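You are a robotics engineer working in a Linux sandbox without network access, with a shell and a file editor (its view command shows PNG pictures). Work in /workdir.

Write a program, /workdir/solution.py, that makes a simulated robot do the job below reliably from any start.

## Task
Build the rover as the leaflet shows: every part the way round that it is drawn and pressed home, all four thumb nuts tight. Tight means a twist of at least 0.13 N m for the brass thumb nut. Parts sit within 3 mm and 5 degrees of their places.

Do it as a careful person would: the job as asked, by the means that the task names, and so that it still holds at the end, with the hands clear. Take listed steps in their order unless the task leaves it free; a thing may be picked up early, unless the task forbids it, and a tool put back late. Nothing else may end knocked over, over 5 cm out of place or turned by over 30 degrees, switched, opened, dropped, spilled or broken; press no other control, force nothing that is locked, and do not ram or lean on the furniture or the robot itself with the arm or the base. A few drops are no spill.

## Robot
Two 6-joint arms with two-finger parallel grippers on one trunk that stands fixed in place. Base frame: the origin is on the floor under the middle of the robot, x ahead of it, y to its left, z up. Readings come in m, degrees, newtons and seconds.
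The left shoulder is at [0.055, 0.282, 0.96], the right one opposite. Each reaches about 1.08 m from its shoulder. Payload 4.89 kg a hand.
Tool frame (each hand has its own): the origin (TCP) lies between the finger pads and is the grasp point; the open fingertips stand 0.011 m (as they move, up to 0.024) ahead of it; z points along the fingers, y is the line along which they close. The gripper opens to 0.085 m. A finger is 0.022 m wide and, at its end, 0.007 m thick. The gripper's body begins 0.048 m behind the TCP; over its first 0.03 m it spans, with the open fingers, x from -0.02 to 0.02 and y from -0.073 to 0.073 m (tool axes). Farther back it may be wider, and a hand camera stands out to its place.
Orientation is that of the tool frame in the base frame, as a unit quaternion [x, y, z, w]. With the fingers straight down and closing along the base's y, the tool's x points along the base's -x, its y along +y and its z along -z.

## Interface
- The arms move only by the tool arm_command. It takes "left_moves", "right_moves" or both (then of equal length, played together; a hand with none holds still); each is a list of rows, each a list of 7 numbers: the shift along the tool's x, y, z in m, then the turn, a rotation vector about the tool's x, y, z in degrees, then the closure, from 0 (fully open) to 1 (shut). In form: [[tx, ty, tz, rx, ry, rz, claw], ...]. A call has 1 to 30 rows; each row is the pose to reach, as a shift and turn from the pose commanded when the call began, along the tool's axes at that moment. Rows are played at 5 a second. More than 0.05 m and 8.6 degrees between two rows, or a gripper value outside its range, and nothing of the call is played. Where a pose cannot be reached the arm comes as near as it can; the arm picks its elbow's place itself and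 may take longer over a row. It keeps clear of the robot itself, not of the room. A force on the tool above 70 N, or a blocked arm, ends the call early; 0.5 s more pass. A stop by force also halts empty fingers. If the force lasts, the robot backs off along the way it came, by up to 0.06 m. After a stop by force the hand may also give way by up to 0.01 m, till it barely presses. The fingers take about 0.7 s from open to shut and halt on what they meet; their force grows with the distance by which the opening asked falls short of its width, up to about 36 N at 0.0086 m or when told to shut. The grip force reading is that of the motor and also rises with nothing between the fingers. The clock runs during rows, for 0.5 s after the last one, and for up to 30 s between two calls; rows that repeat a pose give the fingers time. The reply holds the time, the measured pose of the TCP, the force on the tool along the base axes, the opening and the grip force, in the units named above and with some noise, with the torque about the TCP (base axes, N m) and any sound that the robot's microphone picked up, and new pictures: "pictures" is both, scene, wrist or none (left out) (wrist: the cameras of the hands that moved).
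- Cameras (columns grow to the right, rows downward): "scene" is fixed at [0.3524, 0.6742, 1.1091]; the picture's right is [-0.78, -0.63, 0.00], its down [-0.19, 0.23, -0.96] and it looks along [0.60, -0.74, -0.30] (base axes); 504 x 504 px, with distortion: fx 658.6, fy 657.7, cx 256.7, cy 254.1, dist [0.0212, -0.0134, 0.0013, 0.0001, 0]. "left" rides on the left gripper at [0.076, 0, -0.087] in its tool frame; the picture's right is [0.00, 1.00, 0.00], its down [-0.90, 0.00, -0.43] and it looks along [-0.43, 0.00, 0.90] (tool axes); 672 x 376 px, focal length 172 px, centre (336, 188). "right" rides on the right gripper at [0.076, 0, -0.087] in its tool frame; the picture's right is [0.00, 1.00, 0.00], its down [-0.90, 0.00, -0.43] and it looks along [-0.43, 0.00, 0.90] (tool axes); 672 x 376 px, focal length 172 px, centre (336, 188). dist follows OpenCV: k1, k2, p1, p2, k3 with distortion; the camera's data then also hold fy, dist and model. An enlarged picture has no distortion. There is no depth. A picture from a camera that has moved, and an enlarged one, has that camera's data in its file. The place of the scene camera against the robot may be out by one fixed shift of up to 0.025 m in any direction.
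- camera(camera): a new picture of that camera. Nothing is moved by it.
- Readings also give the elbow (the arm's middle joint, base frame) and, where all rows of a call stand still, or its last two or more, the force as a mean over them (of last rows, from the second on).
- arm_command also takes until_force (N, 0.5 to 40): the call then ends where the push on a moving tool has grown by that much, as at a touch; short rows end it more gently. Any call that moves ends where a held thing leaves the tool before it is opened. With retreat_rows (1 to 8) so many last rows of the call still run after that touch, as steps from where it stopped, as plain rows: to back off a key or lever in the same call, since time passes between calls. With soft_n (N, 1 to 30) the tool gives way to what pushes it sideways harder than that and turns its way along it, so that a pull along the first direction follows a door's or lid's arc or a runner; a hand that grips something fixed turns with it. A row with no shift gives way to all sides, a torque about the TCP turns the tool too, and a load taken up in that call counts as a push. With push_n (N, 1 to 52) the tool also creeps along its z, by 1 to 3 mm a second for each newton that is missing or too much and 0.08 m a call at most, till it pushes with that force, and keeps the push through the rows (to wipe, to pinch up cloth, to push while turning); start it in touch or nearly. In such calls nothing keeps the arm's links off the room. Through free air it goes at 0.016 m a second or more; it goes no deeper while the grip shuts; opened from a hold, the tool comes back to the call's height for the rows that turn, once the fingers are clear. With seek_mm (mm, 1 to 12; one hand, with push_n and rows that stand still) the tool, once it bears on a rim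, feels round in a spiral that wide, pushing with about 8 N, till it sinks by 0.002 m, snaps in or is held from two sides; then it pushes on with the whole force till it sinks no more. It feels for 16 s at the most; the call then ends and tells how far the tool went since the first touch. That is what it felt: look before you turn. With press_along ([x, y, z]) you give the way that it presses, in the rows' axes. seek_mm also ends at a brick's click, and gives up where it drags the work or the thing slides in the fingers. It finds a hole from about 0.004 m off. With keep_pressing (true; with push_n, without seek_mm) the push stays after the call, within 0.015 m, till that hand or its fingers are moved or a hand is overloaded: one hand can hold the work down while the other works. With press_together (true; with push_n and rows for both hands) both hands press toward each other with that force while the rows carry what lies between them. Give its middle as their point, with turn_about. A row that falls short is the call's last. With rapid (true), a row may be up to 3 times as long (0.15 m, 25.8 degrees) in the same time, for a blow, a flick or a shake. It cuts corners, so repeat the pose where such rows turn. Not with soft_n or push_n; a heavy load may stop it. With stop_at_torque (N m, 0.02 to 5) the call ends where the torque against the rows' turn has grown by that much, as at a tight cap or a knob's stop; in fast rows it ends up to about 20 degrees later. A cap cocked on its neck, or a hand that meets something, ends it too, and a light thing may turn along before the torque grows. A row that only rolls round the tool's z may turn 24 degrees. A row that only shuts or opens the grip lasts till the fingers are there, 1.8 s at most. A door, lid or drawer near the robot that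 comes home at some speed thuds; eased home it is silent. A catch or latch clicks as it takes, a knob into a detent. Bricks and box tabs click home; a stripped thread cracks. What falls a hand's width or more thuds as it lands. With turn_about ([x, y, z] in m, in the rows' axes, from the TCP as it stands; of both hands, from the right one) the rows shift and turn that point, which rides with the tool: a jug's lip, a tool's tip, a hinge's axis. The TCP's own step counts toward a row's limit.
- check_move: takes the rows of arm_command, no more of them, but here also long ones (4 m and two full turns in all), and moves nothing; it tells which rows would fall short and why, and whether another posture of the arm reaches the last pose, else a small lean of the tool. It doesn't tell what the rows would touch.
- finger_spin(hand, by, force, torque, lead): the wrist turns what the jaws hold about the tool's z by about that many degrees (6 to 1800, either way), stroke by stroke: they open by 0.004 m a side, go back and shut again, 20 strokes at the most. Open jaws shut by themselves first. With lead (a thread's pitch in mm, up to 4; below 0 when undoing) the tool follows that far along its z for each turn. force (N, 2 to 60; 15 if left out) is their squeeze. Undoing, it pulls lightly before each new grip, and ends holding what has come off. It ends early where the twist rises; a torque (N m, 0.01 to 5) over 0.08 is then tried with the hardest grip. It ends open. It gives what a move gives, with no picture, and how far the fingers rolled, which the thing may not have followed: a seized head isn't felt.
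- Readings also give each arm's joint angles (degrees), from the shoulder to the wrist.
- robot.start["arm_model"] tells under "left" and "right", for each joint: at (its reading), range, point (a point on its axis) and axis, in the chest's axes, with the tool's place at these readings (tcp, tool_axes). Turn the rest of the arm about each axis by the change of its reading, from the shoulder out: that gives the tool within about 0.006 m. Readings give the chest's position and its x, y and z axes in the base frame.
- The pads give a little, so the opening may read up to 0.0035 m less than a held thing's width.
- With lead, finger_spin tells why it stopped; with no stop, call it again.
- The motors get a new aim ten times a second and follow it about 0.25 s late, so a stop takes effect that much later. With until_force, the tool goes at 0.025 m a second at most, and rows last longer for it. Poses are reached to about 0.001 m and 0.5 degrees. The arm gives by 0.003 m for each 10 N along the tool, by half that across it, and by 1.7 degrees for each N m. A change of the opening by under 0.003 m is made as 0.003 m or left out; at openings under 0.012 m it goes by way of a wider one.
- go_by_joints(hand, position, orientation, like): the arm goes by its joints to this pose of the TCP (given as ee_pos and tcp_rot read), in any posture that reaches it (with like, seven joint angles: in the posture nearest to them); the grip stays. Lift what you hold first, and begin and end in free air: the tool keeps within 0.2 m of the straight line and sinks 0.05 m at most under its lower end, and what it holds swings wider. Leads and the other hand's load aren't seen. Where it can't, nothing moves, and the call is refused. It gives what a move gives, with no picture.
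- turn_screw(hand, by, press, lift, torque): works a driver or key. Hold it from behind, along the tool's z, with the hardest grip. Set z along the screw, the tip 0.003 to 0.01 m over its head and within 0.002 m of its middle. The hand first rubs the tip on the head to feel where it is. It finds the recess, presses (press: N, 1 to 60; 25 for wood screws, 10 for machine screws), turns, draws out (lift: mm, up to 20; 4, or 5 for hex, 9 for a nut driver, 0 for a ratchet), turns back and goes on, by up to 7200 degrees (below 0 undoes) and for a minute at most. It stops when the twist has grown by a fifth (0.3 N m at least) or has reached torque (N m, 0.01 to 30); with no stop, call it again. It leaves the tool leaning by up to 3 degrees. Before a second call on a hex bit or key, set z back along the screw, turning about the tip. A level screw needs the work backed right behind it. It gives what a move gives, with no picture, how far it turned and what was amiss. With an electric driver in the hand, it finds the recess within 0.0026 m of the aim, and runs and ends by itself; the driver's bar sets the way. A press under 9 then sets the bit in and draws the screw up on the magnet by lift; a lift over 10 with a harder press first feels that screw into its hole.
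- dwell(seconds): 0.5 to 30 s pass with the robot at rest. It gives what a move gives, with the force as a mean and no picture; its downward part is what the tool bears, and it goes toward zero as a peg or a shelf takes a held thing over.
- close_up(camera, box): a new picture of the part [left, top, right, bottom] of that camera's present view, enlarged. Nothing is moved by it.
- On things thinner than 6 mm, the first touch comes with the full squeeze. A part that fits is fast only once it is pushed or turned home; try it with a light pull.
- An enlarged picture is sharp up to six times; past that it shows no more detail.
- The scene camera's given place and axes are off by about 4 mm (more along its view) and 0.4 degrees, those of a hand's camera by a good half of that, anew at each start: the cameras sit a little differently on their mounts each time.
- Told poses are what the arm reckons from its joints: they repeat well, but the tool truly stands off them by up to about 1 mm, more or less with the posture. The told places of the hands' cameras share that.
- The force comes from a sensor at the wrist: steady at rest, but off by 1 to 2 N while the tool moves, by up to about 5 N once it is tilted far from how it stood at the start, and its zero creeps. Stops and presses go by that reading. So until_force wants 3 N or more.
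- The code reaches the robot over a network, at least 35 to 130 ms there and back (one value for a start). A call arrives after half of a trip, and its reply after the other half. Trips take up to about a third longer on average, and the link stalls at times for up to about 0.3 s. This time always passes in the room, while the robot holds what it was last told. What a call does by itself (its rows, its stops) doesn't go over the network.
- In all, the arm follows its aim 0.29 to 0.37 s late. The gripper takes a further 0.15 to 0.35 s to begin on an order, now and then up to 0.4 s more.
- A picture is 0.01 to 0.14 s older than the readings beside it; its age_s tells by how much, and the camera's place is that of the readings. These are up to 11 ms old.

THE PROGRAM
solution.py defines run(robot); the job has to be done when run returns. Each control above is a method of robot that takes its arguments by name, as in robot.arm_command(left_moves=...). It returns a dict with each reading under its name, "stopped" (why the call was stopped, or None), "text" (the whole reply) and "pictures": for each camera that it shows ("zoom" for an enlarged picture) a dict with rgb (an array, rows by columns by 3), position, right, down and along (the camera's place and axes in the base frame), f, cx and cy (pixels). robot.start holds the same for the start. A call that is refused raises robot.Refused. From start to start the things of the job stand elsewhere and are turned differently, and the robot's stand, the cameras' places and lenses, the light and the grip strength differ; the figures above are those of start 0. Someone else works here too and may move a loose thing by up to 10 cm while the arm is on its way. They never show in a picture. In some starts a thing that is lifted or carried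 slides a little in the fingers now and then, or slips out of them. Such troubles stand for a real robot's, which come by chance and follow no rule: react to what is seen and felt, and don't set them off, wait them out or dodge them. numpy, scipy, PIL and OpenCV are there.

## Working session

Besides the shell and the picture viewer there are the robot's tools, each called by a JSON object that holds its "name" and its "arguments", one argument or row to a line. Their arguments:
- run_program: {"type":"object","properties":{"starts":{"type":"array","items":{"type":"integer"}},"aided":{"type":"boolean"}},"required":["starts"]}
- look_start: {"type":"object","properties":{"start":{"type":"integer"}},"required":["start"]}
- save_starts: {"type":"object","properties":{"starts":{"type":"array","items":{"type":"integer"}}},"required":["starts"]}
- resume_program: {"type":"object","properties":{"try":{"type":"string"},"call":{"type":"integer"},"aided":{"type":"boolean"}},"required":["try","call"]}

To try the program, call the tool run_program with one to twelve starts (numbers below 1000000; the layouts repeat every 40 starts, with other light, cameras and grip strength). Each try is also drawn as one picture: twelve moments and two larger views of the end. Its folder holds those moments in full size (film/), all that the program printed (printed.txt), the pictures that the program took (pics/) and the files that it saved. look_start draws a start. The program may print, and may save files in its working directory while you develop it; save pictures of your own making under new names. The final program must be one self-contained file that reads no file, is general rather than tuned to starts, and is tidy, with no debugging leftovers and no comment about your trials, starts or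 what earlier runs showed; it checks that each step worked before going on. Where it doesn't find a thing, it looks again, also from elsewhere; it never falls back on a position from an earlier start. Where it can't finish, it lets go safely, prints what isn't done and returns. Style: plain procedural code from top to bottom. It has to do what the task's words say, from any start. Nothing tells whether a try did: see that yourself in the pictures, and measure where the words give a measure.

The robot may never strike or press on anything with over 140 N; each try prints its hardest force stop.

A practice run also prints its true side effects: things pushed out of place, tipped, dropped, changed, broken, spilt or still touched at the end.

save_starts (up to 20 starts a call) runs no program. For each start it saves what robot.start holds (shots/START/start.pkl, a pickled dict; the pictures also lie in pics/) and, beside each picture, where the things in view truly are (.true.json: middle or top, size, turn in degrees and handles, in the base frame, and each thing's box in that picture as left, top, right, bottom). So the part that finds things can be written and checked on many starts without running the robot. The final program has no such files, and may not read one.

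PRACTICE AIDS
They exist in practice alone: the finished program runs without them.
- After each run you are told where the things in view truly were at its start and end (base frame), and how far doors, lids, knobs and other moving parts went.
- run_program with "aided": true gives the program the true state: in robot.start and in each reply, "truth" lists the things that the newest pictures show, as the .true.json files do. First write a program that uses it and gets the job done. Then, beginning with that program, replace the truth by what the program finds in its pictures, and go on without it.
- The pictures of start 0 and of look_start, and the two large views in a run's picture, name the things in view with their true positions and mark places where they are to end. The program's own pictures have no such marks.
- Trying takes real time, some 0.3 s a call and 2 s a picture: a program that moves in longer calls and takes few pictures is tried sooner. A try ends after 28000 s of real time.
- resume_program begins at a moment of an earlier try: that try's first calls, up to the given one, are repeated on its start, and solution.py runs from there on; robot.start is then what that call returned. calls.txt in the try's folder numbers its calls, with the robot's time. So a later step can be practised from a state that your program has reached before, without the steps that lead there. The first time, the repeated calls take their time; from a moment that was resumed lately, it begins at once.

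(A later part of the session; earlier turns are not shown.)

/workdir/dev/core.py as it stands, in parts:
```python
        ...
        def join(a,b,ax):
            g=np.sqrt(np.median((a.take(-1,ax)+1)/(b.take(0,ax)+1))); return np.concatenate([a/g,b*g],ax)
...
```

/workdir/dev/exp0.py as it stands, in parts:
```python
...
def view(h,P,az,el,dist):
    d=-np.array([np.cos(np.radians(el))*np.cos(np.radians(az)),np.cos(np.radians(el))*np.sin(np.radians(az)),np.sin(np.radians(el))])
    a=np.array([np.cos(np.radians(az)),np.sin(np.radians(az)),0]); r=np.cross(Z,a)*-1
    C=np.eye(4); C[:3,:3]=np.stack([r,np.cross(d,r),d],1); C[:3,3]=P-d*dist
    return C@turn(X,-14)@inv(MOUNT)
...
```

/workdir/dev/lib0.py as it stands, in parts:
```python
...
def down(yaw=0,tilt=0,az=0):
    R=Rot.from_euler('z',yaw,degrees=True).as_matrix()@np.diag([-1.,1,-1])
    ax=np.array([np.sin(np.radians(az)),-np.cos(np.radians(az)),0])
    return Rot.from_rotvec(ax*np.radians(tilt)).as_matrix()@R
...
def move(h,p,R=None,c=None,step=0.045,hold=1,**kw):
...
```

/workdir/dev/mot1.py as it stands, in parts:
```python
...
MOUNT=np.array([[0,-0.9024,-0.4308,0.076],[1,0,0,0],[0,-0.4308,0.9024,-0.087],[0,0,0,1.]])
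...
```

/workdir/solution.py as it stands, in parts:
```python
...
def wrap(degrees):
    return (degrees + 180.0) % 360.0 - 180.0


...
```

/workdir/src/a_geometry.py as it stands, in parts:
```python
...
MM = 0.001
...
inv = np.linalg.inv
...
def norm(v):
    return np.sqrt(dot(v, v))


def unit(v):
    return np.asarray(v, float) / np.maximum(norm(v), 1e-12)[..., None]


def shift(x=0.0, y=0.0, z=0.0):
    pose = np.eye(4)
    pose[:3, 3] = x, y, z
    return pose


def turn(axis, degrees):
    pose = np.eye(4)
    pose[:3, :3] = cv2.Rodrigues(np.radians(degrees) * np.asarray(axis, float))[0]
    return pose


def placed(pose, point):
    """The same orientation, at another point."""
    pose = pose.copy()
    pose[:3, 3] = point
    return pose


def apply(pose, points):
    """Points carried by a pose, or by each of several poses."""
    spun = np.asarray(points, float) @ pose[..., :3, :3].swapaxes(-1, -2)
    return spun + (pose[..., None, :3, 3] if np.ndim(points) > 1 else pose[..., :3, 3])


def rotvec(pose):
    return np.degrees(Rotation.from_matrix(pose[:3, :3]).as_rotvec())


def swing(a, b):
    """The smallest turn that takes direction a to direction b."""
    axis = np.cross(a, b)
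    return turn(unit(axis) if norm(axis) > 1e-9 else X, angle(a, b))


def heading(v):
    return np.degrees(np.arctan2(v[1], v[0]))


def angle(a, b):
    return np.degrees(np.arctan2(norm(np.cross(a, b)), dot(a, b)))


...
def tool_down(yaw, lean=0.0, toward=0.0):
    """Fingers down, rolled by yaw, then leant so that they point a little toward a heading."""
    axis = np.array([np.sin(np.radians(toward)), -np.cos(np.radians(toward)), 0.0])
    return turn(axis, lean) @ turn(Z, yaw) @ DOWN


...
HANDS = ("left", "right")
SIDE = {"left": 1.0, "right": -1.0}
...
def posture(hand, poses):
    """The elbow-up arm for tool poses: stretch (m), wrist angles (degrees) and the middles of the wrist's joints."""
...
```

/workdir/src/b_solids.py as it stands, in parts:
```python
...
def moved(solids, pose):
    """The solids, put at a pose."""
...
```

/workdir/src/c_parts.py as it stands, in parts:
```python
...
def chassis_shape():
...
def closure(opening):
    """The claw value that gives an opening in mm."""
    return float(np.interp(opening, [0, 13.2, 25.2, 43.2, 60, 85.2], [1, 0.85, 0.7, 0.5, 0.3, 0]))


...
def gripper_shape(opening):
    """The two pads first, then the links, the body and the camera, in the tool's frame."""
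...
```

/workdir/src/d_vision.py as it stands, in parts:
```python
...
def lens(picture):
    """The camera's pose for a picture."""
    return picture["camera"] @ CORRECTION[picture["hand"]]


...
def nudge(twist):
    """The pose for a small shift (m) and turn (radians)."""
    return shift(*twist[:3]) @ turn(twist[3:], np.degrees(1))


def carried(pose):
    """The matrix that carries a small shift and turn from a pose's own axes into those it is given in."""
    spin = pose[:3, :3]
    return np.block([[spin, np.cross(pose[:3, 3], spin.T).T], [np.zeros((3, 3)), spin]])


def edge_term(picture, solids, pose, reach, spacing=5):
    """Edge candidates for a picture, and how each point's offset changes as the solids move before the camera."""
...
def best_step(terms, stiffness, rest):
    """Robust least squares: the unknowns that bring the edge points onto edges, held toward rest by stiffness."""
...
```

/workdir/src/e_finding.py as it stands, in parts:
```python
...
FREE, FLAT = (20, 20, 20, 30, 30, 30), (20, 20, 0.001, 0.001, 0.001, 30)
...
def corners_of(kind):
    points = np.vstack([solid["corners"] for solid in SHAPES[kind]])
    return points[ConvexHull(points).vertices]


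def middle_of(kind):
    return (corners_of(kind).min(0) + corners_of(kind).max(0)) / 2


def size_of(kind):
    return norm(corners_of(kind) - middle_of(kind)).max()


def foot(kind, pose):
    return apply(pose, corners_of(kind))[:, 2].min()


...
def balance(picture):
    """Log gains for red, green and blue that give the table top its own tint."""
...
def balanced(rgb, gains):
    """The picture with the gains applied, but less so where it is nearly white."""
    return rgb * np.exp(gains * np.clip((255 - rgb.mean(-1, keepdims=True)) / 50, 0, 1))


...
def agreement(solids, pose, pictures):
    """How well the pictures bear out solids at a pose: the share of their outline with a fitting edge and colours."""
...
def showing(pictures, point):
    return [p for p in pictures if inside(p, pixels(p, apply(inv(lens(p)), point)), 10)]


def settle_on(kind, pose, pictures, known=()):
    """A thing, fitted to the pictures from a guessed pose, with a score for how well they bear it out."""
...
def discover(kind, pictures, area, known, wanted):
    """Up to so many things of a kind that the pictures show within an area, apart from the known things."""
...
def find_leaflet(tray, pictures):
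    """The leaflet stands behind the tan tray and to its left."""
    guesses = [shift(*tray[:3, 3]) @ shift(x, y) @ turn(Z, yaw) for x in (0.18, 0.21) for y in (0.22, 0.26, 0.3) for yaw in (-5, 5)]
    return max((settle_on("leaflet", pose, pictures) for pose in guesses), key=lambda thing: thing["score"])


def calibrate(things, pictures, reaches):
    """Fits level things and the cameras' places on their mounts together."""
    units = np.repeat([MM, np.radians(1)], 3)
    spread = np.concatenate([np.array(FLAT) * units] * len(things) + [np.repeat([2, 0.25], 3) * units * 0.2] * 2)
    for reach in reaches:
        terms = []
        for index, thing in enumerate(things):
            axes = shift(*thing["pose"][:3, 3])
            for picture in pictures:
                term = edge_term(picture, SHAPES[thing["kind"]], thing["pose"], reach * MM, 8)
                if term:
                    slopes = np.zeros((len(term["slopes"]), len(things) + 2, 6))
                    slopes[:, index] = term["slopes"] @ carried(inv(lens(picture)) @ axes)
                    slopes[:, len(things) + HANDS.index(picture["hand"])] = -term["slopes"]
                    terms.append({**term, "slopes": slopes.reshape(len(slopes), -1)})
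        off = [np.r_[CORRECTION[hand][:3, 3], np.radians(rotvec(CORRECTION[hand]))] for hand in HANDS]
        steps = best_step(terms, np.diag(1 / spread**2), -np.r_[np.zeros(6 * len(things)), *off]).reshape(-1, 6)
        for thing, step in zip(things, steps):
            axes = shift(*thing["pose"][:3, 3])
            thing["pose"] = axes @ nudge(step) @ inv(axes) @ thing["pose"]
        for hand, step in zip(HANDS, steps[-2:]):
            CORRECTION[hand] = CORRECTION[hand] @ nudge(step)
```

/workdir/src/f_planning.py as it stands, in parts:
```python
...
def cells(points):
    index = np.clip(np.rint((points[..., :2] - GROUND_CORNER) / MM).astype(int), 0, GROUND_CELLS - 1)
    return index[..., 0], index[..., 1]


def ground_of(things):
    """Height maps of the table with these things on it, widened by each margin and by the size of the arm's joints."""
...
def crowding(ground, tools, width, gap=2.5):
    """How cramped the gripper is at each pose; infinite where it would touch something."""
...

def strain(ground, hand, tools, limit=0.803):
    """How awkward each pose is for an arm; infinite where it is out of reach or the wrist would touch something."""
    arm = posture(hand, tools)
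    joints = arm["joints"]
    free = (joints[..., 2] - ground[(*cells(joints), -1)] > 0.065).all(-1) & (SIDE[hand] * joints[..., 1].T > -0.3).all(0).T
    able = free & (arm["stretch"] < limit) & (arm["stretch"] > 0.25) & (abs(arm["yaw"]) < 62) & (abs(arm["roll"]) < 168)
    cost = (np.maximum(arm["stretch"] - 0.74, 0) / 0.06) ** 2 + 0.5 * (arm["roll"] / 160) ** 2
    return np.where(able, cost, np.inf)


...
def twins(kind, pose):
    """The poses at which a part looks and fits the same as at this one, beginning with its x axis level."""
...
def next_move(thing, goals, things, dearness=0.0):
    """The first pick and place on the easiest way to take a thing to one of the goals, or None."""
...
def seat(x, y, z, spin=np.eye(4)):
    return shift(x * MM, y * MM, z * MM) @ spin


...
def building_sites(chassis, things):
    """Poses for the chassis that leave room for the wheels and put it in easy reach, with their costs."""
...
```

View /workdir/tmp/a.png

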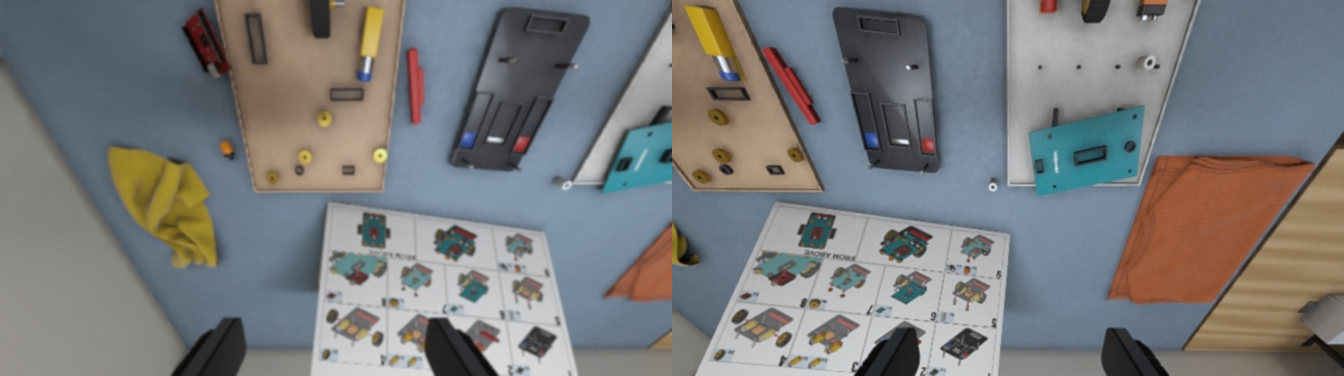

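```bash
cd /workdir; cat > src/g_motion.py <<'E'


# ---------------------------------------------------------------- moving the arms

NOW = {}  # the robot and its latest readings
CLAW = {hand: 0.0 for hand in HANDS}
HELD = {hand: None for hand in HANDS}  # the part in each hand, with its pose in the tool's frame
GAINS = {hand: np.zeros(3, np.float32) for hand in HANDS}
THINGS = []  # all that is known to be on the table; the chassis stands for the rover as far as it is built
PARKING = {hand: placed(tool_down(0), [0.5, 0.45 * SIDE[hand], 1.05]) for hand in HANDS}
STILL = np.eye(4)


class Trouble(Exception):
    """An attempt that went wrong."""


def ask(control, **arguments):
    reply = getattr(NOW["robot"], control)(**arguments)
    NOW.update(reply)
    return reply


def tool(hand):
    pose = shift(*NOW[hand + "_ee_pos"])
    pose[:3, :3] = Rotation.from_quat(NOW[hand + "_tcp_rot"]).as_matrix()
    return pose


def opening(hand):
    return NOW[hand + "_opening"] / MM


def rows(hand, steps):
    return {hand + "_moves": [[*step[:3, 3].tolist(), *rotvec(step).tolist(), CLAW[hand]] for step in steps]}


def act(hand, steps, **options):
    """Plays steps that are given in the tool's frame; returns why they were stopped, if they were."""
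    return ask("arm_command", pictures="none", **rows(hand, steps), **options)["stopped"]


def play(paths, **options):
    """Moves hands together through their lists of poses; returns why they were stopped, if they were."""
    count = max(len(path) for path in paths.values())
    paths = {hand: [tool(hand), *path, *path[-1:] * (count - len(path))] for hand, path in paths.items()}
    for first in range(0, count, 30):
        moves = {}
        for hand, path in paths.items():
            moves.update(rows(hand, inv(path[first]) @ np.array(path[first + 1 : first + 31])))
        if ask("arm_command", pictures="none", **moves, **options)["stopped"]:
            break
    return NOW["stopped"]


def grip(hand, width):
    """Sets the fingers to a width in mm; zero shuts them with full force."""
    CLAW[hand] = closure(width)
    act(hand, [STILL])


def sweep(hand, start, end, step, degrees=8.0, eased=False):
    """Poses on the straight way to the end, with the wrist rolling the way round that it can."""
    change = inv(start) @ end
    tip = swing(Z, change[:3, 2])
    twist = heading((inv(tip) @ change)[:3, 0])
    twist += 360 * round((posture(hand, end)["roll"] - posture(hand, start)["roll"] - twist) / 360)
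    length = max(norm(change[:3, 3]) / step, np.hypot(norm(rotvec(tip)), twist) / degrees)
    shares = np.linspace(0, 1, int(np.ceil(length * (1.5 if eased else 1) + 0.01)) + 1)[1:]
    shares = shares**2 * (3 - 2 * shares) if eased else shares
    return [placed(start @ turn(rotvec(tip), s) @ turn(Z, twist * s), apply(start, s * change[:3, 3])) for s in shares]


def outer_points(hand):
    """Points that bound the gripper and what it holds."""
    points = [solid["corners"] for solid in gripper_shape(85) + gripper_shape(0)[:2]]
    if HELD[hand]:
        points.append(apply(HELD[hand]["pose"], corners_of(HELD[hand]["kind"])))
    return np.vstack(points)


def airspace():
    """Height maps of what the arms must pass over on their way: the leaflet, and all else up to the tallest thing."""
    tops = [apply(thing["pose"], corners_of(thing["kind"]))[:, 2].max() for thing in THINGS if thing["kind"] != "leaflet"]
    return NOW["leaflet"], max([TABLE + 0.06, *tops]) + 0.015


def aloft(hand, tools):
    """Whether the arm can take each of these poses, well clear of all things."""
    ground, roof = airspace()
    spots = apply(np.array(tools), outer_points(hand))
    clear = (spots[..., 2] > np.maximum(ground[(*cells(spots), -1)] - 0.04, roof)).all(1)
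    return clear & (strain(ground, hand, np.array(tools), 0.812, 176) < np.inf)


def route(hand, goal):
    """Rapid rows to a pose: up, across at a safe height and down."""
    start = tool(hand)
    shoulder = np.array([0.06, 0.42 * SIDE[hand], 0])
    for rise, reach in sorted(itertools.product(np.arange(0.8, 1.15, 0.01), np.arange(1.1, 0.6, -0.03)), key=lambda p: p[0] - p[1]):
        ends = []
        for pose in (start, goal):
            out = (pose[:3, 3] - shoulder) * [1, 1, 0]
            ends.append(placed(pose, shoulder + unit(out) * min(norm(out), reach) + Z * max(pose[2, 3], rise)))
        if aloft(hand, ends).all() and aloft(hand, sweep(hand, *ends, 0.04, 15)).all():
            break
    else:
        raise Trouble("no clear way for the arm")
    path = []
    for a, b, step in ((start, ends[0], 0.04), (*ends, 0.12), (ends[1], goal, 0.04)):
        if abs(a - b).max() > 1e-4:
            path += sweep(hand, a, b, step, 24, eased=True)
    return path + [goal]


def travel(**goals):
    """Takes hands to poses through free air; a hand that has no pose gets out of the way."""
    for hand in HANDS:
        if hand not in goals and norm((tool(hand) - PARKING[hand])[:3, 3]) > 0.03:
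            goals[hand] = PARKING[hand]
    stopped = play({hand: route(hand, goal) for hand, goal in goals.items()}, rapid=True)
    if stopped or any(norm((tool(hand) - goal)[:3, 3]) > 0.012 for hand, goal in goals.items()):
        raise Trouble("the arm did not get there")


def glide(hand, goal, step=0.02, **options):
    """A short, straight move."""
    return play({hand: sweep(hand, tool(hand), goal, step)}, **options)


def creep(hand, goal, way=Z):
    """Comes to a pose from the same side each time, so that the play in the joints drops out."""
    aside = unit(np.cross(Z, goal[:3, 3] - [0.06, 0.42 * SIDE[hand], 0]))
    for _ in range(3):
        if norm((tool(hand) - goal)[:3, 3]) < 0.35 * MM and norm(rotvec(inv(tool(hand)) @ goal)) < 0.6:
            break
        poses = [shift(*share * (0.008 * way + 0.003 * aside)) @ goal for share in (1, 0.5, 0)]
        play({hand: sweep(hand, tool(hand), poses[0], 0.03) + poses[1:]})


# ---------------------------------------------------------------- looking


def picture_of(hand, box):
    """An enlarged picture of a part of a hand camera's view."""
    shot = NOW["robot"].close_up(camera=hand, box=[float(side) for side in box])["pictures"]["zoom"]
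    camera = shift(*shot["position"])
    camera[:3, :3] = Rotation.from_matrix(np.stack([shot["right"], shot["down"], shot["along"]], 1)).as_matrix()
    return {
        "hand": hand,
        "camera": camera,
        "f": shot["f"],
        "centre": np.array([shot["cx"], shot["cy"]]),
        "rgb": balanced(cv2.GaussianBlur(shot["rgb"].astype(np.float32), (0, 0), 0.7), GAINS[hand]),
        "blockers": [(gripper_shape(round(opening(hand))), tool(hand))],
    }


def snap(hand, point, radius):
    """An enlarged picture of what lies within a radius of a point."""
    seen = apply(inv(tool(hand) @ MOUNT), point)
    whole = np.array([336, 188])
    half = whole * np.clip(172 * radius / seen[2] / 188, 1 / 6, 1)
    middle = np.clip(whole + 172 * seen[:2] / seen[2], half, 2 * whole - half)
    return picture_of(hand, [*middle - half, *middle + half])


def panorama(hand):
    """Four enlarged pictures of the view above the fingers, joined into one."""
    def joined(a, b, axis):
        gain = np.sqrt(np.median((a.take(-1, axis) + 1) / (b.take(0, axis) + 1)))
        return np.concatenate([a / gain, b * gain], axis)

    tiles = [picture_of(hand, [u, v, u + 192, v + 107]) for v in (0, 107) for u in (144, 336)]
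    a, b, c, d = (tile["rgb"] for tile in tiles)
    return {**tiles[0], "rgb": joined(joined(a, b, 1), joined(c, d, 1), 0)}


def views_of(hand, point, radius, count, distance=0.2):
    """Pictures of a place from several sides."""
    toward = heading(point - [0.06, 0.42 * SIDE[hand], 0])
    tools = np.array([tool_down(yaw, lean, toward) for lean in (0, 12, 24, 36) for yaw in range(0, 360, 15)])
    tools = np.array([placed(pose, point - apply(pose @ MOUNT, far * Z)) for far in (distance, distance + 0.05) for pose in tools])
    sights, rolls = (tools @ MOUNT)[:, :3, 2], posture(hand, tools)["roll"]
    costs = np.where(aloft(hand, tools), strain(NOW["leaflet"], hand, tools), np.inf) + angle(tools[:, :3, 2], -Z) / 30
    costs += np.maximum(angle(sights, -Z) - 35, 0) / 10 + (norm(tools[:, :3, 3] - point) - distance) / 0.03
    if costs.min() == np.inf:
        raise Trouble("the place is out of reach")
    CLAW[hand] = CLAW[hand] if HELD[hand] else 0.0
    pictures = []
    for _ in range(count):
        best = np.argmin(costs + abs(rolls - posture(hand, tool(hand))["roll"]) / 200)
        costs += np.maximum(44 - angle(sights, sights[best]), 0) / 6
        travel(**{hand: tools[best]})
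        pictures.append(snap(hand, point, radius))
    return pictures
E
python - <<'E'
import re
p='/workdir/src/f_planning.py'; s=open(p).read()
s=s.replace("def strain(ground, hand, tools, limit=0.803):","def strain(ground, hand, tools, limit=0.803, roll=168):").replace('(abs(arm["roll"]) < 168)','(abs(arm["roll"]) < roll)')
open(p,'w').write(s)
p='/workdir/src/e_finding.py'; s=open(p).read()
i=s.index('def calibrate(')
s=s[:i]+'''def calibrate(hand, thing, pictures):
    """Fits a level thing and the place of a hand's camera on its mount together."""
    spread = np.r_[FLAT, [2] * 3, [0.25] * 3] * np.tile(np.repeat([MM, np.radians(1)], 3), 2)
    for reach in (8, 6, 4, 3, 2, 1.5, 1):
        axes = shift(*thing["pose"][:3, 3])
        terms = []
        for picture in pictures:
            term = edge_term(picture, SHAPES[thing["kind"]], thing["pose"], reach * MM)
            if term:
                terms.append({**term, "slopes": np.hstack([term["slopes"] @ carried(inv(lens(picture)) @ axes), -term["slopes"]])})
        off = np.r_[np.zeros(6), CORRECTION[hand][:3, 3], np.radians(rotvec(CORRECTION[hand]))]
        step = best_step(terms, np.diag(1 / spread**2), -off)
        thing["pose"] = axes @ nudge(step[:6]) @ inv(axes) @ thing["pose"]
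        CORRECTION[hand] = CORRECTION[hand] @ nudge(step[6:])
'''
open(p,'w').write(s)
E
cat dev/data.py | head -30; cat runs/013_start34/calls.txt | head -5; cat runs/013_start34/pics/$(ls runs/013_start34/pics | grep zoom.json | head -1); ls runs/013_start34/pics | head -20
```

```text
import json,glob,numpy as np,sys
from PIL import Image
sys.path.insert(0,'/workdir')
def load(f):
    d=json.load(open(f[:-4]+'.json'))
    for k in ('position','right','down','along'): d[k]=np.array(d[k])
    d['rgb']=np.array(Image.open(f).convert('RGB'))
    return d
def stitch(ts):
    cx=max(t['cx'] for t in ts); cy=max(t['cy'] for t in ts)
    offs=[(int(round(cx-t['cx'])),int(round(cy-t['cy']))) for t in ts]
    W=max(o[0] for o in offs)+672;H=max(o[1] for o in offs)+376
    im=np.zeros((H,W,3),np.uint8)
    for (u,v),t in zip(offs,ts): im[v:v+376,u:u+672]=t['rgb']
    d=dict(ts[0]); d.update(rgb=im,cx=cx,cy=cy); return d
def survey(i):
    run=[r for r in sorted(glob.glob(f'/workdir/runs/*_start{i}')) if 6<=int(r.split('/')[-1][:3])<=9][0]
    fs=sorted(glob.glob(run+'/pics/*zoom.png'))
    ps=[load(f) for f in fs]
    return ps[:2],[stitch(ps[2+4*k:6+4*k]) for k in range(6)]
import cv2
def proj(pic,P):
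    d=np.asarray(P,float)-pic['position']; z=d@pic['along']
    return np.stack([pic['cx']+pic['f']*(d@pic['right'])/z,pic['cy']+pic['f']*(d@pic['down'])/z],-1)
def ortho(pic,x0,x1,y0,y1,z,res):
    X,Y=np.meshgrid(np.arange(x1,x0,-res),np.arange(y1,y0,-res),indexing='ij')
    uv=proj(pic,np.stack([X,Y,0*X+z],-1)).astype(np.float32)-0.5
    return cv2.remap(pic['rgb'],uv[...,0],uv[...,1],cv2.INTER_LINEAR)
1 4.0 s arm_command
2 4.1 s close_up
3 4.2 s close_up
4 4.3 s close_up
5 4.4 s close_up
{"position": [0.6503, 0.0374, 0.9218], "right": [0.0016, 1.0, 0.0], "down": [0.9031, -0.0014, 0.4293], "along": [0.4293, -0.0006, -0.9031], "f": 686.5, "cx": 512.8, "cy": 281.6, "age_s": 0.045}000_left.json
000_left.png
000_right.json
000_right.png
000_scene.json
000_scene.png
002_zoom.json
002_zoom.png
003_zoom.json
003_zoom.png
004_zoom.json
004_zoom.png
005_zoom.json
005_zoom.png
006_zoom.json
006_zoom.png
007_zoom.json
007_zoom.png
010_zoom.json
010_zoom.png
```

```bash
cd /workdir; cat > src/h_survey.py <<'E'


# ---------------------------------------------------------------- keeping track of the things

LOOSE = {kind: COUNT[kind] for kind in LOOKS if kind not in LEVEL}  # how many of each kind are still to be built in


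def of_kind(kind):
    return [thing for thing in THINGS if thing["kind"] == kind]


def rover():
    return of_kind("chassis")[0]


def centre(thing):
    return apply(thing["pose"], middle_of(thing["kind"]))


def besides(thing):
    return [other for other in THINGS if other is not thing]


def bench_middle():
    return np.mean([thing["pose"][:3, 3] for thing in THINGS if "tray" in thing["kind"]], 0)


def behind(pictures, things):
    """The pictures, with these things counted among what may hide others."""
    return [{**picture, "blockers": picture["blockers"] + [(SHAPES[t["kind"]], t["pose"]) for t in things]} for picture in pictures]


def neighbours(thing):
    """The things near enough to hide some of a thing."""
    near = [t for t in besides(thing) if norm(centre(t) - centre(thing)) < size_of(t["kind"]) + size_of(thing["kind"]) + 0.02]
    return [t for t in near if t["kind"] != "leaflet"]


def find_fixtures():
    """Finds the trays, the leaflet and the chassis from high up."""
    area = np.array([0.78, 0, 0.75]), np.array([0.3, 0.5])
    for x, y in ((0.7, 0.2), (0.62, 0.16), (0.74, 0.25)):
        travel(**{hand: placed(tool_down(0, 15), [x, y * SIDE[hand], 1.12]) for hand in HANDS})
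        pictures = [picture_of(hand, [112, 0, 560, 251]) for hand in HANDS]
        for hand, picture in zip(HANDS, pictures):
            gains = balance(picture)
            GAINS[hand] += gains
            picture["rgb"] = balanced(picture["rgb"], gains)
        found = discover("tan tray", pictures, area, [], 1)
        if found:
            found.append(find_leaflet(found[0]["pose"], pictures))
            NOW["leaflet"] = ground_of(found[1:])
            for kind in ("white tray", "chassis"):
                found += discover(kind, pictures, area, found, 1)
        if len(found) == 4:
            THINGS[:] = found
            return
    raise Trouble("the trays and the chassis were not found")


def calibrate_camera(hand):
    """Finds how a camera sits on its mount, from views of the chassis all round."""
    pictures = views_of(hand, centre(rover()), 0.1, 3, 0.22)
    rover()["pose"] = settle_on("chassis", rover()["pose"], pictures[:1])["pose"]
    calibrate(hand, rover(), pictures)
    scores = [agreement(SHAPES["chassis"], rover()["pose"], [picture]) for picture in pictures]
    note("calibrated", hand, ps(CORRECTION[hand]), ps(rover()["pose"]), np.round(scores, 2))  #D
    if min(scores) < max(SURE["chassis"], 0.5 * max(scores)):
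        CORRECTION[hand] = np.eye(4)
        raise Trouble("the chassis was not where it had been")


def station(hand, point, yaw):
    """A pose that has the camera as near over a point as the arm can."""
    for back in np.arange(0, 0.3, 0.005):
        pose = tool_down(yaw, min(12, 240 * back))
        pose = placed(pose, point - back * X - apply(pose, MOUNT[:3, 3]))
        if aloft(hand, [pose])[0] and posture(hand, pose)["stretch"] < 0.8:
            break
    return pose


def take_stock(offset=0.0):
    """Looks over the whole bench and lists the loose parts anew."""
    CLAW.update(left=0.0, right=0.0)
    middle, pictures = bench_middle(), []
    for y in (-0.15, 0, 0.15):
        spots = {hand: np.array([middle[0] + offset, middle[1] + y + SIDE[hand] * (0.25 + abs(offset) / 2), 1.07]) for hand in HANDS}
        travel(**{hand: station(hand, spots[hand], -90 * SIDE[hand]) for hand in HANDS})
        pictures += [panorama(hand) for hand in HANDS]
    THINGS[:] = [thing for thing in THINGS if thing["kind"] in LEVEL]
    for thing in THINGS:
        if "tray" in thing["kind"]:
            thing["pose"] = fit(SHAPES[thing["kind"]], thing["pose"], showing(pictures, centre(thing)), (8, 5, 3, 1.5), FLAT)
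    area = middle + 0.015 * Z, np.array([0.22, 0.48]) + abs(offset)
    for kind, count in LOOSE.items():
        THINGS.extend(discover(kind, pictures, area, THINGS, count) if count else [])
    note("stock", *["%s %.0f" % (t["kind"][:3], 100 * t["score"]) for t in THINGS])  #D


def levelled(pose):
    """The pose, set exactly level if one of its axes is nearly upright."""
    up = max((sign * axis for axis in pose[:3, :3].T for sign in (-1, 1)), key=lambda axis: axis[2])
    return placed(swing(up, Z) @ pose, pose[:3, 3]) if angle(up, Z) < 3 else pose


def examine(thing):
    """Looks at a thing from two sides and puts its pose right."""
    kind, point = thing["kind"], centre(thing)
    hand = "left" if point[1] > 0 else "right"
    pictures = behind(views_of(hand, point, size_of(kind) + 0.025, 2, max(0.2, 2.2 * size_of(kind))), neighbours(thing))
    found = [settle_on(kind, thing["pose"], pictures, besides(thing))]
    if kind in ("nut", "bumper") or found[0]["score"] < 2 * SURE[kind]:
        found += discover(kind, pictures, (point, 0.03), besides(thing), 1)
    best = max(found, key=lambda candidate: candidate["score"])
    note("examine", kind, ps(thing["pose"]), "->", ps(best["pose"]), np.round([f["score"] for f in found], 2))  #D
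    keep("examine", kind, pictures, best["pose"])  #D
    if best["score"] < SURE[kind]:
        raise Trouble(f"the {kind} is not where it was")
    thing.update(pose=levelled(best["pose"]), score=best["score"])
E
cat > src/i_handling.py <<'E'


# ---------------------------------------------------------------- handling the parts

HOVER = 0.035


def way_out(pose):
    """The most upward direction in which the fingers slide off what they hold."""
    return unit(Z - pose[:3, 1] * pose[2, 1])


def raised(pose, height=HOVER):
    return shift(*height * way_out(pose)) @ pose


def loose_width(pose, width, things):
    """How wide the fingers can stand round a width at a pose, among things."""
    ground = ground_of(things)
    return min(85, width + 2 * next((gap for gap in (7, 4.5) if crowding(ground, pose[None], width, gap)[0] < 4), 2.5))


def pick(thing, move):
    """Takes a thing as planned, after a last look from just above it."""
    hand, kind, grasp, width = move["hand"], thing["kind"], move["grasp"], move["width"]
    loose = loose_width(move["from"] @ grasp, width, besides(thing))
    CLAW[hand] = closure(loose)
    travel(**{hand: raised(move["from"] @ grasp)})
    pictures = behind([snap(hand, centre(thing), size_of(kind) + 0.01)], neighbours(thing))
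    pose = fit(SHAPES[kind], move["from"], pictures, (2.5, 1.5, 1), (1.5, 1.5, 0.4, 0.1, 0.1, 1))
    score = agreement(SHAPES[kind], pose, pictures)
    note("pick", kind, hand, "width", width, loose, "last look", ps(shift(*(pose - move["from"])[:3, 3])), "%.2f" % score)  #D
    keep("pick", kind, pictures, pose)  #D
    if score < 0.7 * SURE[kind]:
        raise Trouble(f"the {kind} is not where it was")
    goal = pose @ grasp
    if loose < width + 8 or kind == "nut":
        creep(hand, raised(goal, 0.025), way_out(goal))
    play({hand: sweep(hand, tool(hand), raised(goal, 0.022), 0.005) + sweep(hand, raised(goal, 0.022), goal, 0.005)}, until_force=6)
    if norm((tool(hand) - goal)[:3, 3]) < 2.5 * MM:
        grip(hand, 0)
    off = inv(tool(hand)) @ goal
    note("gripped", ps(off), opening(hand))  #D
    if not (CLAW[hand] == 1 and -3.5 < opening(hand) - width < 2.5):
        grip(hand, max(loose, min(opening(hand) + 4, 85)))
        glide(hand, raised(tool(hand)))
        raise Trouble(f"the fingers missed the {kind}")
    THINGS[:] = besides(thing)
    in_hand = shift(off[0, 3], 0, off[2, 3]) @ turn(Y, rotvec(off)[1]) @ inv(grasp)
    HELD[hand] = {"kind": kind, "pose": in_hand, "width": opening(hand)}
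    glide(hand, shift(0, 0, HOVER) @ tool(hand), 0.012)


def held_pose(hand):
    return tool(hand) @ HELD[hand]["pose"]


def check_hold(hand, others=()):
    """Looks how the part sits in the fingers."""
    load = HELD[hand]
    if opening(hand) < load["width"] - 4:
        HELD[hand] = None
        raise Trouble(f"the {load['kind']} slipped out of the fingers")
    solids = SHAPES[load["kind"]]
    pictures = behind([snap(hand, apply(held_pose(hand), middle_of(load["kind"])), 0.8 * size_of(load["kind"]) + 0.005)], others)
    pose = fit(solids, held_pose(hand), pictures, (2, 1.2, 0.7), (1.5, 0.7, 0.3, 0.5, 1.5, 0.5), tool(hand))
    score = agreement(solids, pose, pictures)
    note("hold", load["kind"], ps(shift(*(inv(tool(hand)) @ pose - load["pose"])[:3, 3]) @ placed(inv(tool(hand)) @ pose @ inv(load["pose"]), 0)), "%.2f" % score)  #D
    keep("hold", load["kind"], pictures, pose, prior=held_pose(hand), tool=tool(hand))  #D
    load["pose"] = inv(tool(hand)) @ pose
    return pictures


def release(hand):
    """Opens the fingers and lifts them off; returns the thing as it was left."""
    thing = {"kind": HELD[hand]["kind"], "pose": held_pose(hand), "score": 1.0}
    grip(hand, loose_width(tool(hand), round(opening(hand)), THINGS))
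    HELD[hand] = None
    glide(hand, raised(tool(hand), 0.045), 0.012)
    return thing


def put_down(hand, goal):
    """Sets the held part down at a pose."""
    travel(**{hand: raised(goal @ inv(HELD[hand]["pose"]), 0.025)})
    check_hold(hand)
    target = goal @ inv(HELD[hand]["pose"])
    path = sweep(hand, tool(hand), raised(target, 0.018), 0.005, 2) + sweep(hand, raised(target, 0.018), raised(target, 0.003), 0.005)
    play({hand: path + sweep(hand, path[-1], raised(target, -0.003), 0.0012)}, until_force=3.5)
    note("put down", ps(shift(*(held_pose(hand) - goal)[:3, 3])))  #D
    THINGS.append(release(hand))


def find_rover(hand, point, reaches):
    """Puts the rover's pose right from where the hand is."""
    pictures = [snap(hand, point, 0.06)]
    if HELD[hand]:
        pictures = behind(pictures, [{"kind": HELD[hand]["kind"], "pose": held_pose(hand)}])
    pose = fit(SHAPES["chassis"], rover()["pose"], pictures, reaches, (5, 5, 0.7, 0.15, 0.15, 3))
    score = agreement(SHAPES["chassis"], pose, pictures)
    note("rover", ps(pose), "%.2f" % score)  #D
    keep("rover", "chassis", pictures, pose, prior=rover()["pose"])  #D
    if score < SURE["chassis"]:
        raise Trouble("the rover is not where it was")
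    rover()["pose"] = placed(turn(Z, heading(pose[:3, 0])), pose[:3, 3])


def short_of(hand, goal, seat):
    """Where the held part is from its goal, along the seat's axes in mm."""
    return (rover()["pose"] @ seat)[:3, :3].T @ (held_pose(hand) - rover()["pose"] @ goal)[:3, 3] / MM


def press(hand, way, force, rows=6, **options):
    """Pushes against a direction with a force."""
    return act(hand, [STILL] * rows, push_n=force, press_along=(-way @ tool(hand)[:3, :3]).tolist(), **options)


def line_up(hand, goal, seat, gap):
    """The tool's pose that has the held part so far out of its seat."""
    return rover()["pose"] @ shift(*gap * seat[:3, 2]) @ goal @ inv(HELD[hand]["pose"])


def start_in(hand, goal, seat, depth):
    """Brings the held part to the mouth of its seat and feels it in."""
    kind = HELD[hand]["kind"]
    gap = (depth + 5) * MM
    top = apply(rover()["pose"], corners_of("chassis"))[:, 2].max()
    low = line_up(hand, goal, seat, gap)
    travel(**{hand: shift(0, 0, max(0.015, top + 0.012 - foot(kind, low @ HELD[hand]["pose"]))) @ low})
    check_hold(hand)
    find_rover(hand, apply(rover()["pose"], seat[:3, 3]), (6, 3, 1.5, 1))
    way = (rover()["pose"] @ seat)[:3, 2]
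    low = line_up(hand, goal, seat, gap)
    play({hand: sweep(hand, tool(hand), placed(low, [*low[:2, 3], tool(hand)[2, 3]]), 0.01, 3) + sweep(hand, placed(low, [*low[:2, 3], tool(hand)[2, 3]]), low, 0.015)})
    for attempt in range(3):
        check_hold(hand, [rover()])
        find_rover(hand, apply(rover()["pose"], seat[:3, 3]), (1.5, 1))
        creep(hand, line_up(hand, goal, seat, gap), way)
        note("lined up", short_of(hand, goal, seat))  #D
        glide(hand, shift(*-way * min(gap + MM, 0.014)) @ tool(hand), 0.003, until_force=12)
        note("went in", short_of(hand, goal, seat), NOW[hand + "_wrist_force"])  #D
        if short_of(hand, goal, seat)[2] > depth - 2.5:
            press(hand, way, 10, seek_mm=3)
            note("sought", short_of(hand, goal, seat), NOW[hand + "_wrist_force"])  #D
        if short_of(hand, goal, seat)[2] <= depth - 2.5:
            return way
        glide(hand, line_up(hand, goal, seat, gap))
    raise Trouble(f"the {kind} did not go in")


def fit_part(hand, goal, seat, depth):
    """Puts the held part into its seat and presses it home."""
    way = start_in(hand, goal, seat, depth)
    left = short_of(hand, goal, seat)[2]
    if left > 5:
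        glide(hand, shift(*-way * left * MM) @ tool(hand), 0.005, until_force=12)
    press(hand, way, 35 if HELD[hand]["kind"] != "spacer" else 8)
    note("pressed", short_of(hand, goal, seat), NOW[hand + "_wrist_force"])  #D
    thing = release(hand)
    find_rover(hand, centre(thing), (2.5, 1.5, 1))
    pictures = behind([snap(hand, centre(thing), size_of(thing["kind"]))], [rover()])
    pose = fit(SHAPES[thing["kind"]], rover()["pose"] @ goal, pictures, (3, 1.5, 1), (0.2, 0.2, 3, 2, 2, 0.5), rover()["pose"] @ seat)
    note("seated", ps(inv(rover()["pose"] @ goal) @ pose), "%.2f" % agreement(SHAPES[thing["kind"]], pose, pictures))  #D
    keep("seated", thing["kind"], pictures, pose, prior=rover()["pose"] @ goal)  #D
E
cat > src/j_job.py <<'E'


# ---------------------------------------------------------------- the job

BUILT = []  # kind and seat of each part that is in the rover


def add_to_rover(kind, seat):
    BUILT.append((kind, seat))
    LOOSE[kind] -= 1
    SHAPES["chassis"] = chassis_shape() + [solid for kind, seat in BUILT for solid in moved(SHAPES[kind], seat)]
    corners_of.cache_clear()


def place_chassis():
    chassis = rover()
    examine(chassis)
    sites, costs = building_sites(chassis, THINGS)
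    move = next_move(chassis, sites, THINGS, costs)
    note("site", costs[:3], ps(move["to"]), move["cost"])  #D
    if abs(move["to"] - chassis["pose"]).max() > 1e-6:
        pick(chassis, move)
        put_down(move["hand"], move["to"])


def build(kind, seats, depth):
    """Takes one part of a kind to one of the seats; returns which."""
    thing = of_kind(kind)[0]
    for _ in range(4):
        examine(thing)
        goals = [(index, twin) for index, seat in enumerate(seats) for twin in twins(kind, rover()["pose"] @ seat)]
        move = next_move(thing, [goal for _, goal in goals], THINGS)
        note("plan", move["hand"], "%.1f" % move["cost"], move["goal"], "tilts", [round(angle((move[k] @ move["grasp"])[:3, 2], -Z)) for k in ("from", "to")], ps(move["grasp"]))  #D
        pick(thing, move)
        if move["goal"] is not None:
            index = goals[move["goal"]][0]
            mark("held", hand=move["hand"], goal=inv(rover()["pose"]) @ move["to"], seat=seats[index], depth=depth)  #D
            fit_part(move["hand"], inv(rover()["pose"]) @ move["to"], seats[index], depth)
            return seats[index]
        put_down(move["hand"], move["to"])
        thing = THINGS[-1]
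        mark("staged")  #D
    raise Trouble("no way")


def run(robot):
    NOW.update(robot.start, robot=robot, leaflet=ground_of([]))
    if not THINGS:
        find_fixtures()
        for hand in HANDS:
            calibrate_camera(hand)
        take_stock()
        mark("stock")  #D
        place_chassis()
        mark("chassis")  #D
    NOW["leaflet"] = ground_of(of_kind("leaflet"))
    for kind, seats, depth in STEPS:
        while LOOSE[kind]:
            free = [seat for seat in seats if not any(k == kind and abs(s - seat).max() < 1e-6 for k, s in BUILT)]
            if kind == "wheel":
                return
            add_to_rover(kind, build(kind, free, depth))
            mark(kind)  #D
E
cat > dev/wrap.py <<'E'


# ================= development only
import time, pickle, base64, traceback, warnings
warnings.filterwarnings('ignore',message='Gimbal')
np.set_printoptions(suppress=True,precision=2,linewidth=200)
DEV={'calls':CALLS0,'pics':[],'keep':[],'log':open('log.txt','w'),'t0':time.time()}
def ps(T): return '%s %s'%(np.round(T[:3,3]*1e3,1),np.round(Rotation.from_matrix(T[:3,:3]).as_euler('ZXY',degrees=True),1))
def note(*a):
    print('%4.0f c%d'%(NOW.get('t',0),DEV['calls']),*a,file=DEV['log'],flush=True)
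def keep(tag,kind,pictures,pose,**kw):
    small=[{**{k:v for k,v in p.items() if k not in('rgb','blockers')},'jpg':cv2.imencode('.png',np.clip(p['rgb'],0,255).astype(np.uint8))[1],'open':round(opening(p['hand']))} for p in pictures]
    with open('keep.pkl','ab') as f: pickle.dump(dict(tag=tag,kind=kind,pictures=small,pose=pose,call=DEV['calls'],built=list(BUILT),things=[dict(t) for t in THINGS],held={h:dict(v) if v else None for h,v in HELD.items()},corr=dict(CORRECTION),**kw),f)
def mark(name,**kw):
    state=dict(things=THINGS,built=BUILT,claw=CLAW,held=HELD,gains=GAINS,corr=CORRECTION,extra=kw)
    pickle.dump(state,open('state_%d.pkl'%DEV['calls'],'wb')); note('=== MARK',name,'cpu %.0f real %.0f'%(time.process_time(),time.time()-DEV['t0']))
class Spy:
    def __init__(s,r): s.r=r; s.start=r.start; s.Refused=r.Refused
    def __getattr__(s,n):
        def call(**k):
            try: o=getattr(s.r,n)(**k)
            except Exception as e: note('REFUSED',n,e); raise
            DEV['calls']+=1
            if n not in('close_up','check_move'):
                hs=[h for h in HANDS if h+'_moves' in k or k.get('hand')==h]
                extra=[l for l in o['text'].split('\n') if l and not l.startswith(('t:','left_','right_','chest','left joints','right joints'))]
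                if extra or o['stopped'] or n!='arm_command' or len(k)>len(hs)+1+('rapid' in k):
                    print('%4.0f c%d   >'%(o['t'],DEV['calls']),n[:6],{a:(len(b) if 'moves' in a else np.round(b,2).tolist() if a=='press_along' else b) for a,b in k.items() if a!='pictures'},*['F%s T%s o%.1f'%(o[h+'_wrist_force'],o[h+'_torque'],o[h+'_opening']*1e3) for h in hs],' | '.join(extra),file=DEV['log'],flush=True)
            return o
        return call
real_run=run
def run(robot):
    extra={}
    if STATE:
        s=pickle.loads(base64.b64decode(STATE)); THINGS[:]=s['things']; CLAW.update(s['claw']); HELD.update(s['held']); GAINS.update(s['gains']); CORRECTION.update(s['corr']); extra=s['extra']
        for k,t in s['built']: add_to_rover(k,t)
    try:
        if 'experiment' in globals():
            NOW.update(robot.start,robot=Spy(robot),leaflet=ground_of(of_kind('leaflet'))); experiment(**extra)
        else: real_run(Spy(robot))
    except Exception:
        note(traceback.format_exc()); print(traceback.format_exc()[-300:])
    note('END cpu %.0f real %.0f'%(time.process_time(),time.time()-DEV['t0']))
E
cat > dev/build.py <<'E'
"""build.py final | dev [state.pkl [experiment.py]]"""
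import sys,glob,base64,re
src=''.join(open(f).read() for f in sorted(glob.glob('/workdir/src/*.py')))
if sys.argv[1]=='final':
    src=''.join(l for l in src.splitlines(True) if not l.rstrip().endswith('#D'))
else:
    st=sys.argv[2] if len(sys.argv)>2 and sys.argv[2]!='-' else None
    src+='\nSTATE=%r\nCALLS0=%d\n'%(base64.b64encode(open(st,'rb').read()).decode() if st else '',int(re.search(r'state_(\d+)',st).group(1)) if st else 0)
    src+=open('/workdir/dev/wrap.py').read()
    if len(sys.argv)>3: src+='\n'+open(sys.argv[3]).read()
compile(src,'solution.py','exec')
open('/workdir/solution.py','w').write(src)
E
python dev/build.py dev
```

```text
(no output)
```

{"name": "run_program", "arguments": {
  "starts": [34]
}}

```text
start 34: the program ran to its end; ended at 79 s after 51 calls; force stops 0; side effects: none; picture: runs/014_start34/film.png
truly, at the start (base frame, m): rover chassis middle [0.649, 0.04, 0.767], turned -95.0 degrees; orange nine volt battery middle [0.543, 0.36, 0.753], turned -89.0 degrees; white spacer middle [0.758, 0.173, 0.754], turned -2.0 degrees; white spacer middle [0.541, 0.401, 0.759], turned 148.0 degrees; white spacer middle [0.604, 0.367, 0.759], turned -52.0 degrees; white spacer middle [0.49, 0.372, 0.759], turned 84.0 degrees; teal deck middle [0.712, 0.314, 0.764], turned 12.0 degrees; red-ended gear motor middle [0.529, 0.242, 0.756], turned -89.0 degrees; rover wheel middle [0.543, 0.283, 0.773], turned -91.0 degrees; blue-ended gear motor middle [0.592, -0.159, 0.756], turned -98.0 degrees; rover wheel middle [0.557, -0.208, 0.773], turned -92.0 degrees; red bumper middle [0.633, -0.09, 0.747], turned 15.0 degrees; brass thumb nut middle [0.716, -0.131, 0.751], turned -70.0 degrees; brass thumb nut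 middle [0.667, -0.216, 0.75], turned -62.0 degrees; brass thumb nut middle [0.718, -0.248, 0.75], turned 65.0 degrees; brass thumb nut middle [0.75, -0.304, 0.75], turned 171.0 degrees
truly, at the end (base frame, m): rover chassis middle [0.649, 0.04, 0.767], turned -95.0 degrees; orange nine volt battery middle [0.543, 0.36, 0.753], turned -89.0 degrees; white spacer middle [0.758, 0.173, 0.754], turned -2.0 degrees; white spacer middle [0.541, 0.401, 0.759], turned 148.0 degrees; white spacer middle [0.604, 0.367, 0.759], turned -52.0 degrees; white spacer middle [0.49, 0.372, 0.759], turned 84.0 degrees; teal deck middle [0.712, 0.314, 0.764], turned 12.0 degrees; red-ended gear motor middle [0.529, 0.242, 0.756], turned -89.0 degrees; rover wheel middle [0.543, 0.283, 0.773], turned -91.0 degrees; blue-ended gear motor middle [0.592, -0.159, 0.756], turned -98.0 degrees; rover wheel middle [0.557, -0.208, 0.773], turned -92.0 degrees; red bumper middle [0.633, -0.09, 0.747], turned 15.0 degrees; brass thumb nut middle [0.716, -0.131, 0.751], turned -70.0 degrees; brass thumb nut middle [0.667, -0.216, 0.75], turned -62.0 degrees; brass thumb nut middle [0.718, -0.248, 0.75], turned 65.0 degrees; brass thumb nut middle [0.75, -0.304, 0.75], turned 171.0 degrees
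line 1590, in run
    place_chassis()
    ~~~~~~~~~~~~~^^
  File "solution.py", line 1558, in place_chassis
    pick(chassis, move)
    ~~~~^^^^^^^^^^^^^^^
  File "solution.py", line 1419, in pick
    raise Trouble(f"the fingers missed the {kind}")
<run_path>.Trouble: the fingers missed the chassis
```

```bash
cd /workdir; cat runs/014_start34/log.txt | cut -c1-400 | head -40; tail -22 runs/014_start34/calls.txt | tr '\n' ';'
```

```text
  12 c9 calibrated left [-1.4 -2.6  2. ] [-0.  -0.2  0.1] [649.   40.5 740. ] [85.3 -0.   0. ] [0.56 0.59 0.57]
  22 c15 calibrated right [0.6 1.8 0.3] [-0.1 -0.  -0. ] [650.6  40.1 740. ] [85.5 -0.   0. ] [0.5  0.52 0.47]
  31 c42 stock tan 43 lea 29 whi 24 cha 33 dec 46 whe 59 whe 43 red 48 blu 53 bat 48 boa 30 bum 59 sen 45 lam 39 nut 46 nut 46 nut 44 nut 43 spa 43 spa 41 spa 40 spa 40
  31 c42 === MARK stock cpu 40 real 102
  67 c46 examine chassis [650.6  40.1 740. ] [85.5 -0.   0. ] -> [648.7  40.7 740. ] [85.4 -0.   0. ] [0.57]
  67 c46 site [2.03 2.03 2.03] [608.5  27.8 740. ] [-0.  0.  0.] 5.593346487500767
  73 c48 pick chassis left width 32 46 last look [-0.1  0.1 -0.4] [-0.  0.  0.] 0.25
  76 c49   > arm_co {'left_moves': 8, 'until_force': 6} F[-0.8, -0.9, 4.9] T[0.22, 0.0, 0.0] o45.6 
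  76 c49 gripped [0.2 0.2 2.6] [ 0.2  0.1 -0.2] 45.6
  79 c51 Traceback (most recent call last):
  File "solution.py", line 1642, in run
    else: real_run(Spy(robot))
          ~~~~~~~~^^^^^^^^^^^^
  File "solution.py", line 1590, in run
    place_chassis()
    ~~~~~~~~~~~~~^^
  File "solution.py", line 1558, in place_chassis
    pick(chassis, move)
    ~~~~^^^^^^^^^^^^^^^
  File "solution.py", line 1419, in pick
    raise Trouble(f"the fingers missed the {kind}")
<run_path>.Trouble: the fingers missed the chassis

  79 c51 END cpu 45 real 157
30 28.7 s close_up;31 28.8 s close_up;32 28.9 s close_up;33 29.1 s close_up;34 30.6 s arm_command;35 30.7 s close_up;36 30.9 s close_up;37 31.0 s close_up;38 31.1 s close_up;39 31.2 s close_up;40 31.4 s close_up;41 31.5 s close_up;42 31.6 s close_up;43 64.0 s arm_command;44 64.1 s close_up;45 66.7 s arm_command;46 66.8 s close_up;47 73.2 s arm_command;48 73.3 s close_up;49 75.8 s arm_command;50 77.8 s arm_command;51 79.0 s arm_command;
```

```bash
cd /workdir; python - <<'E'
p='/workdir/src/i_handling.py'; s=open(p).read()
s=s.replace("loose_width(move[\"from\"] @ grasp, width, besides(thing))","loose_width(move[\"from\"] @ grasp, width, THINGS)")
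s=s.replace("round(opening(hand)), THINGS))","round(opening(hand)), THINGS + [thing]))")
open(p,'w').write(s)
E
python dev/build.py dev runs/014_start34/state_42.pkl; python - <<'E'
p='/workdir/src/j_job.py'; s=open(p).read()
s=s.replace('''        mark("stock")  #D
        place_chassis()
        mark("chassis")  #D
    NOW["leaflet"] = ground_of(of_kind("leaflet"))
''','''        mark("stock")  #D
    NOW["leaflet"] = ground_of(of_kind("leaflet"))
    if not BUILT and not rover().get("placed"):
        place_chassis()
        rover()["placed"] = True
        mark("chassis")  #D
''')
open(p,'w').write(s)
E
python dev/build.py dev runs/014_start34/state_42.pkl
```

```text
(no output)
```

{"name": "resume_program", "arguments": {
  "try": "014_start34",
  "call": 42
}}

```text
start 34: the program ran to its end; ended at 240 s after 123 calls; force stops 0; side effects: none; picture: runs/015_start34/film.png
truly, at the start (base frame, m): rover chassis middle [0.649, 0.04, 0.767], turned -95.0 degrees; orange nine volt battery middle [0.543, 0.36, 0.753], turned -89.0 degrees; white spacer middle [0.758, 0.173, 0.754], turned -2.0 degrees; white spacer middle [0.541, 0.401, 0.759], turned 148.0 degrees; white spacer middle [0.604, 0.367, 0.759], turned -52.0 degrees; white spacer middle [0.49, 0.372, 0.759], turned 84.0 degrees; teal deck middle [0.712, 0.314, 0.764], turned 12.0 degrees; red-ended gear motor middle [0.529, 0.242, 0.756], turned -89.0 degrees; rover wheel middle [0.543, 0.283, 0.773], turned -91.0 degrees; blue-ended gear motor middle [0.592, -0.159, 0.756], turned -98.0 degrees; rover wheel middle [0.557, -0.208, 0.773], turned -92.0 degrees; red bumper middle [0.633, -0.09, 0.747], turned 15.0 degrees; brass thumb nut middle [0.716, -0.131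, 0.751], turned -70.0 degrees; brass thumb nut middle [0.667, -0.216, 0.75], turned -62.0 degrees; brass thumb nut middle [0.718, -0.248, 0.75], turned 65.0 degrees; brass thumb nut middle [0.75, -0.304, 0.75], turned 171.0 degrees
truly, at the end (base frame, m): rover chassis middle [0.609, 0.023, 0.767], turned 180.0 degrees; orange nine volt battery middle [0.609, -0.003, 0.765], turned 180.0 degrees; white spacer middle [0.758, 0.173, 0.754], turned -2.0 degrees; white spacer middle [0.541, 0.401, 0.759], turned 148.0 degrees; white spacer middle [0.604, 0.367, 0.759], turned -52.0 degrees; white spacer middle [0.49, 0.372, 0.759], turned 84.0 degrees; teal deck middle [0.712, 0.314, 0.764], turned 12.0 degrees; red-ended gear motor middle [0.65, -0.003, 0.768], turned 180.0 degrees; rover wheel middle [0.543, 0.283, 0.773], turned -87.0 degrees; blue-ended gear motor middle [0.568, -0.003, 0.768], turned 180.0 degrees; rover wheel middle [0.557, -0.208, 0.773], turned -93.0 degrees; red bumper middle [0.61, 0.099, 0.768], turned 0.0 degrees; brass thumb nut middle [0.716, -0.131, 0.751], turned -70.0 degrees; brass thumb nut middle [0.667, -0.216, 0.75], turned -62.0 degrees; brass thumb nut middle [0.718, -0.248, 0.75], turned 65.0 degrees; brass thumb nut middle [0.75, -0.304, 0.75], turned 171.0 degrees
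```

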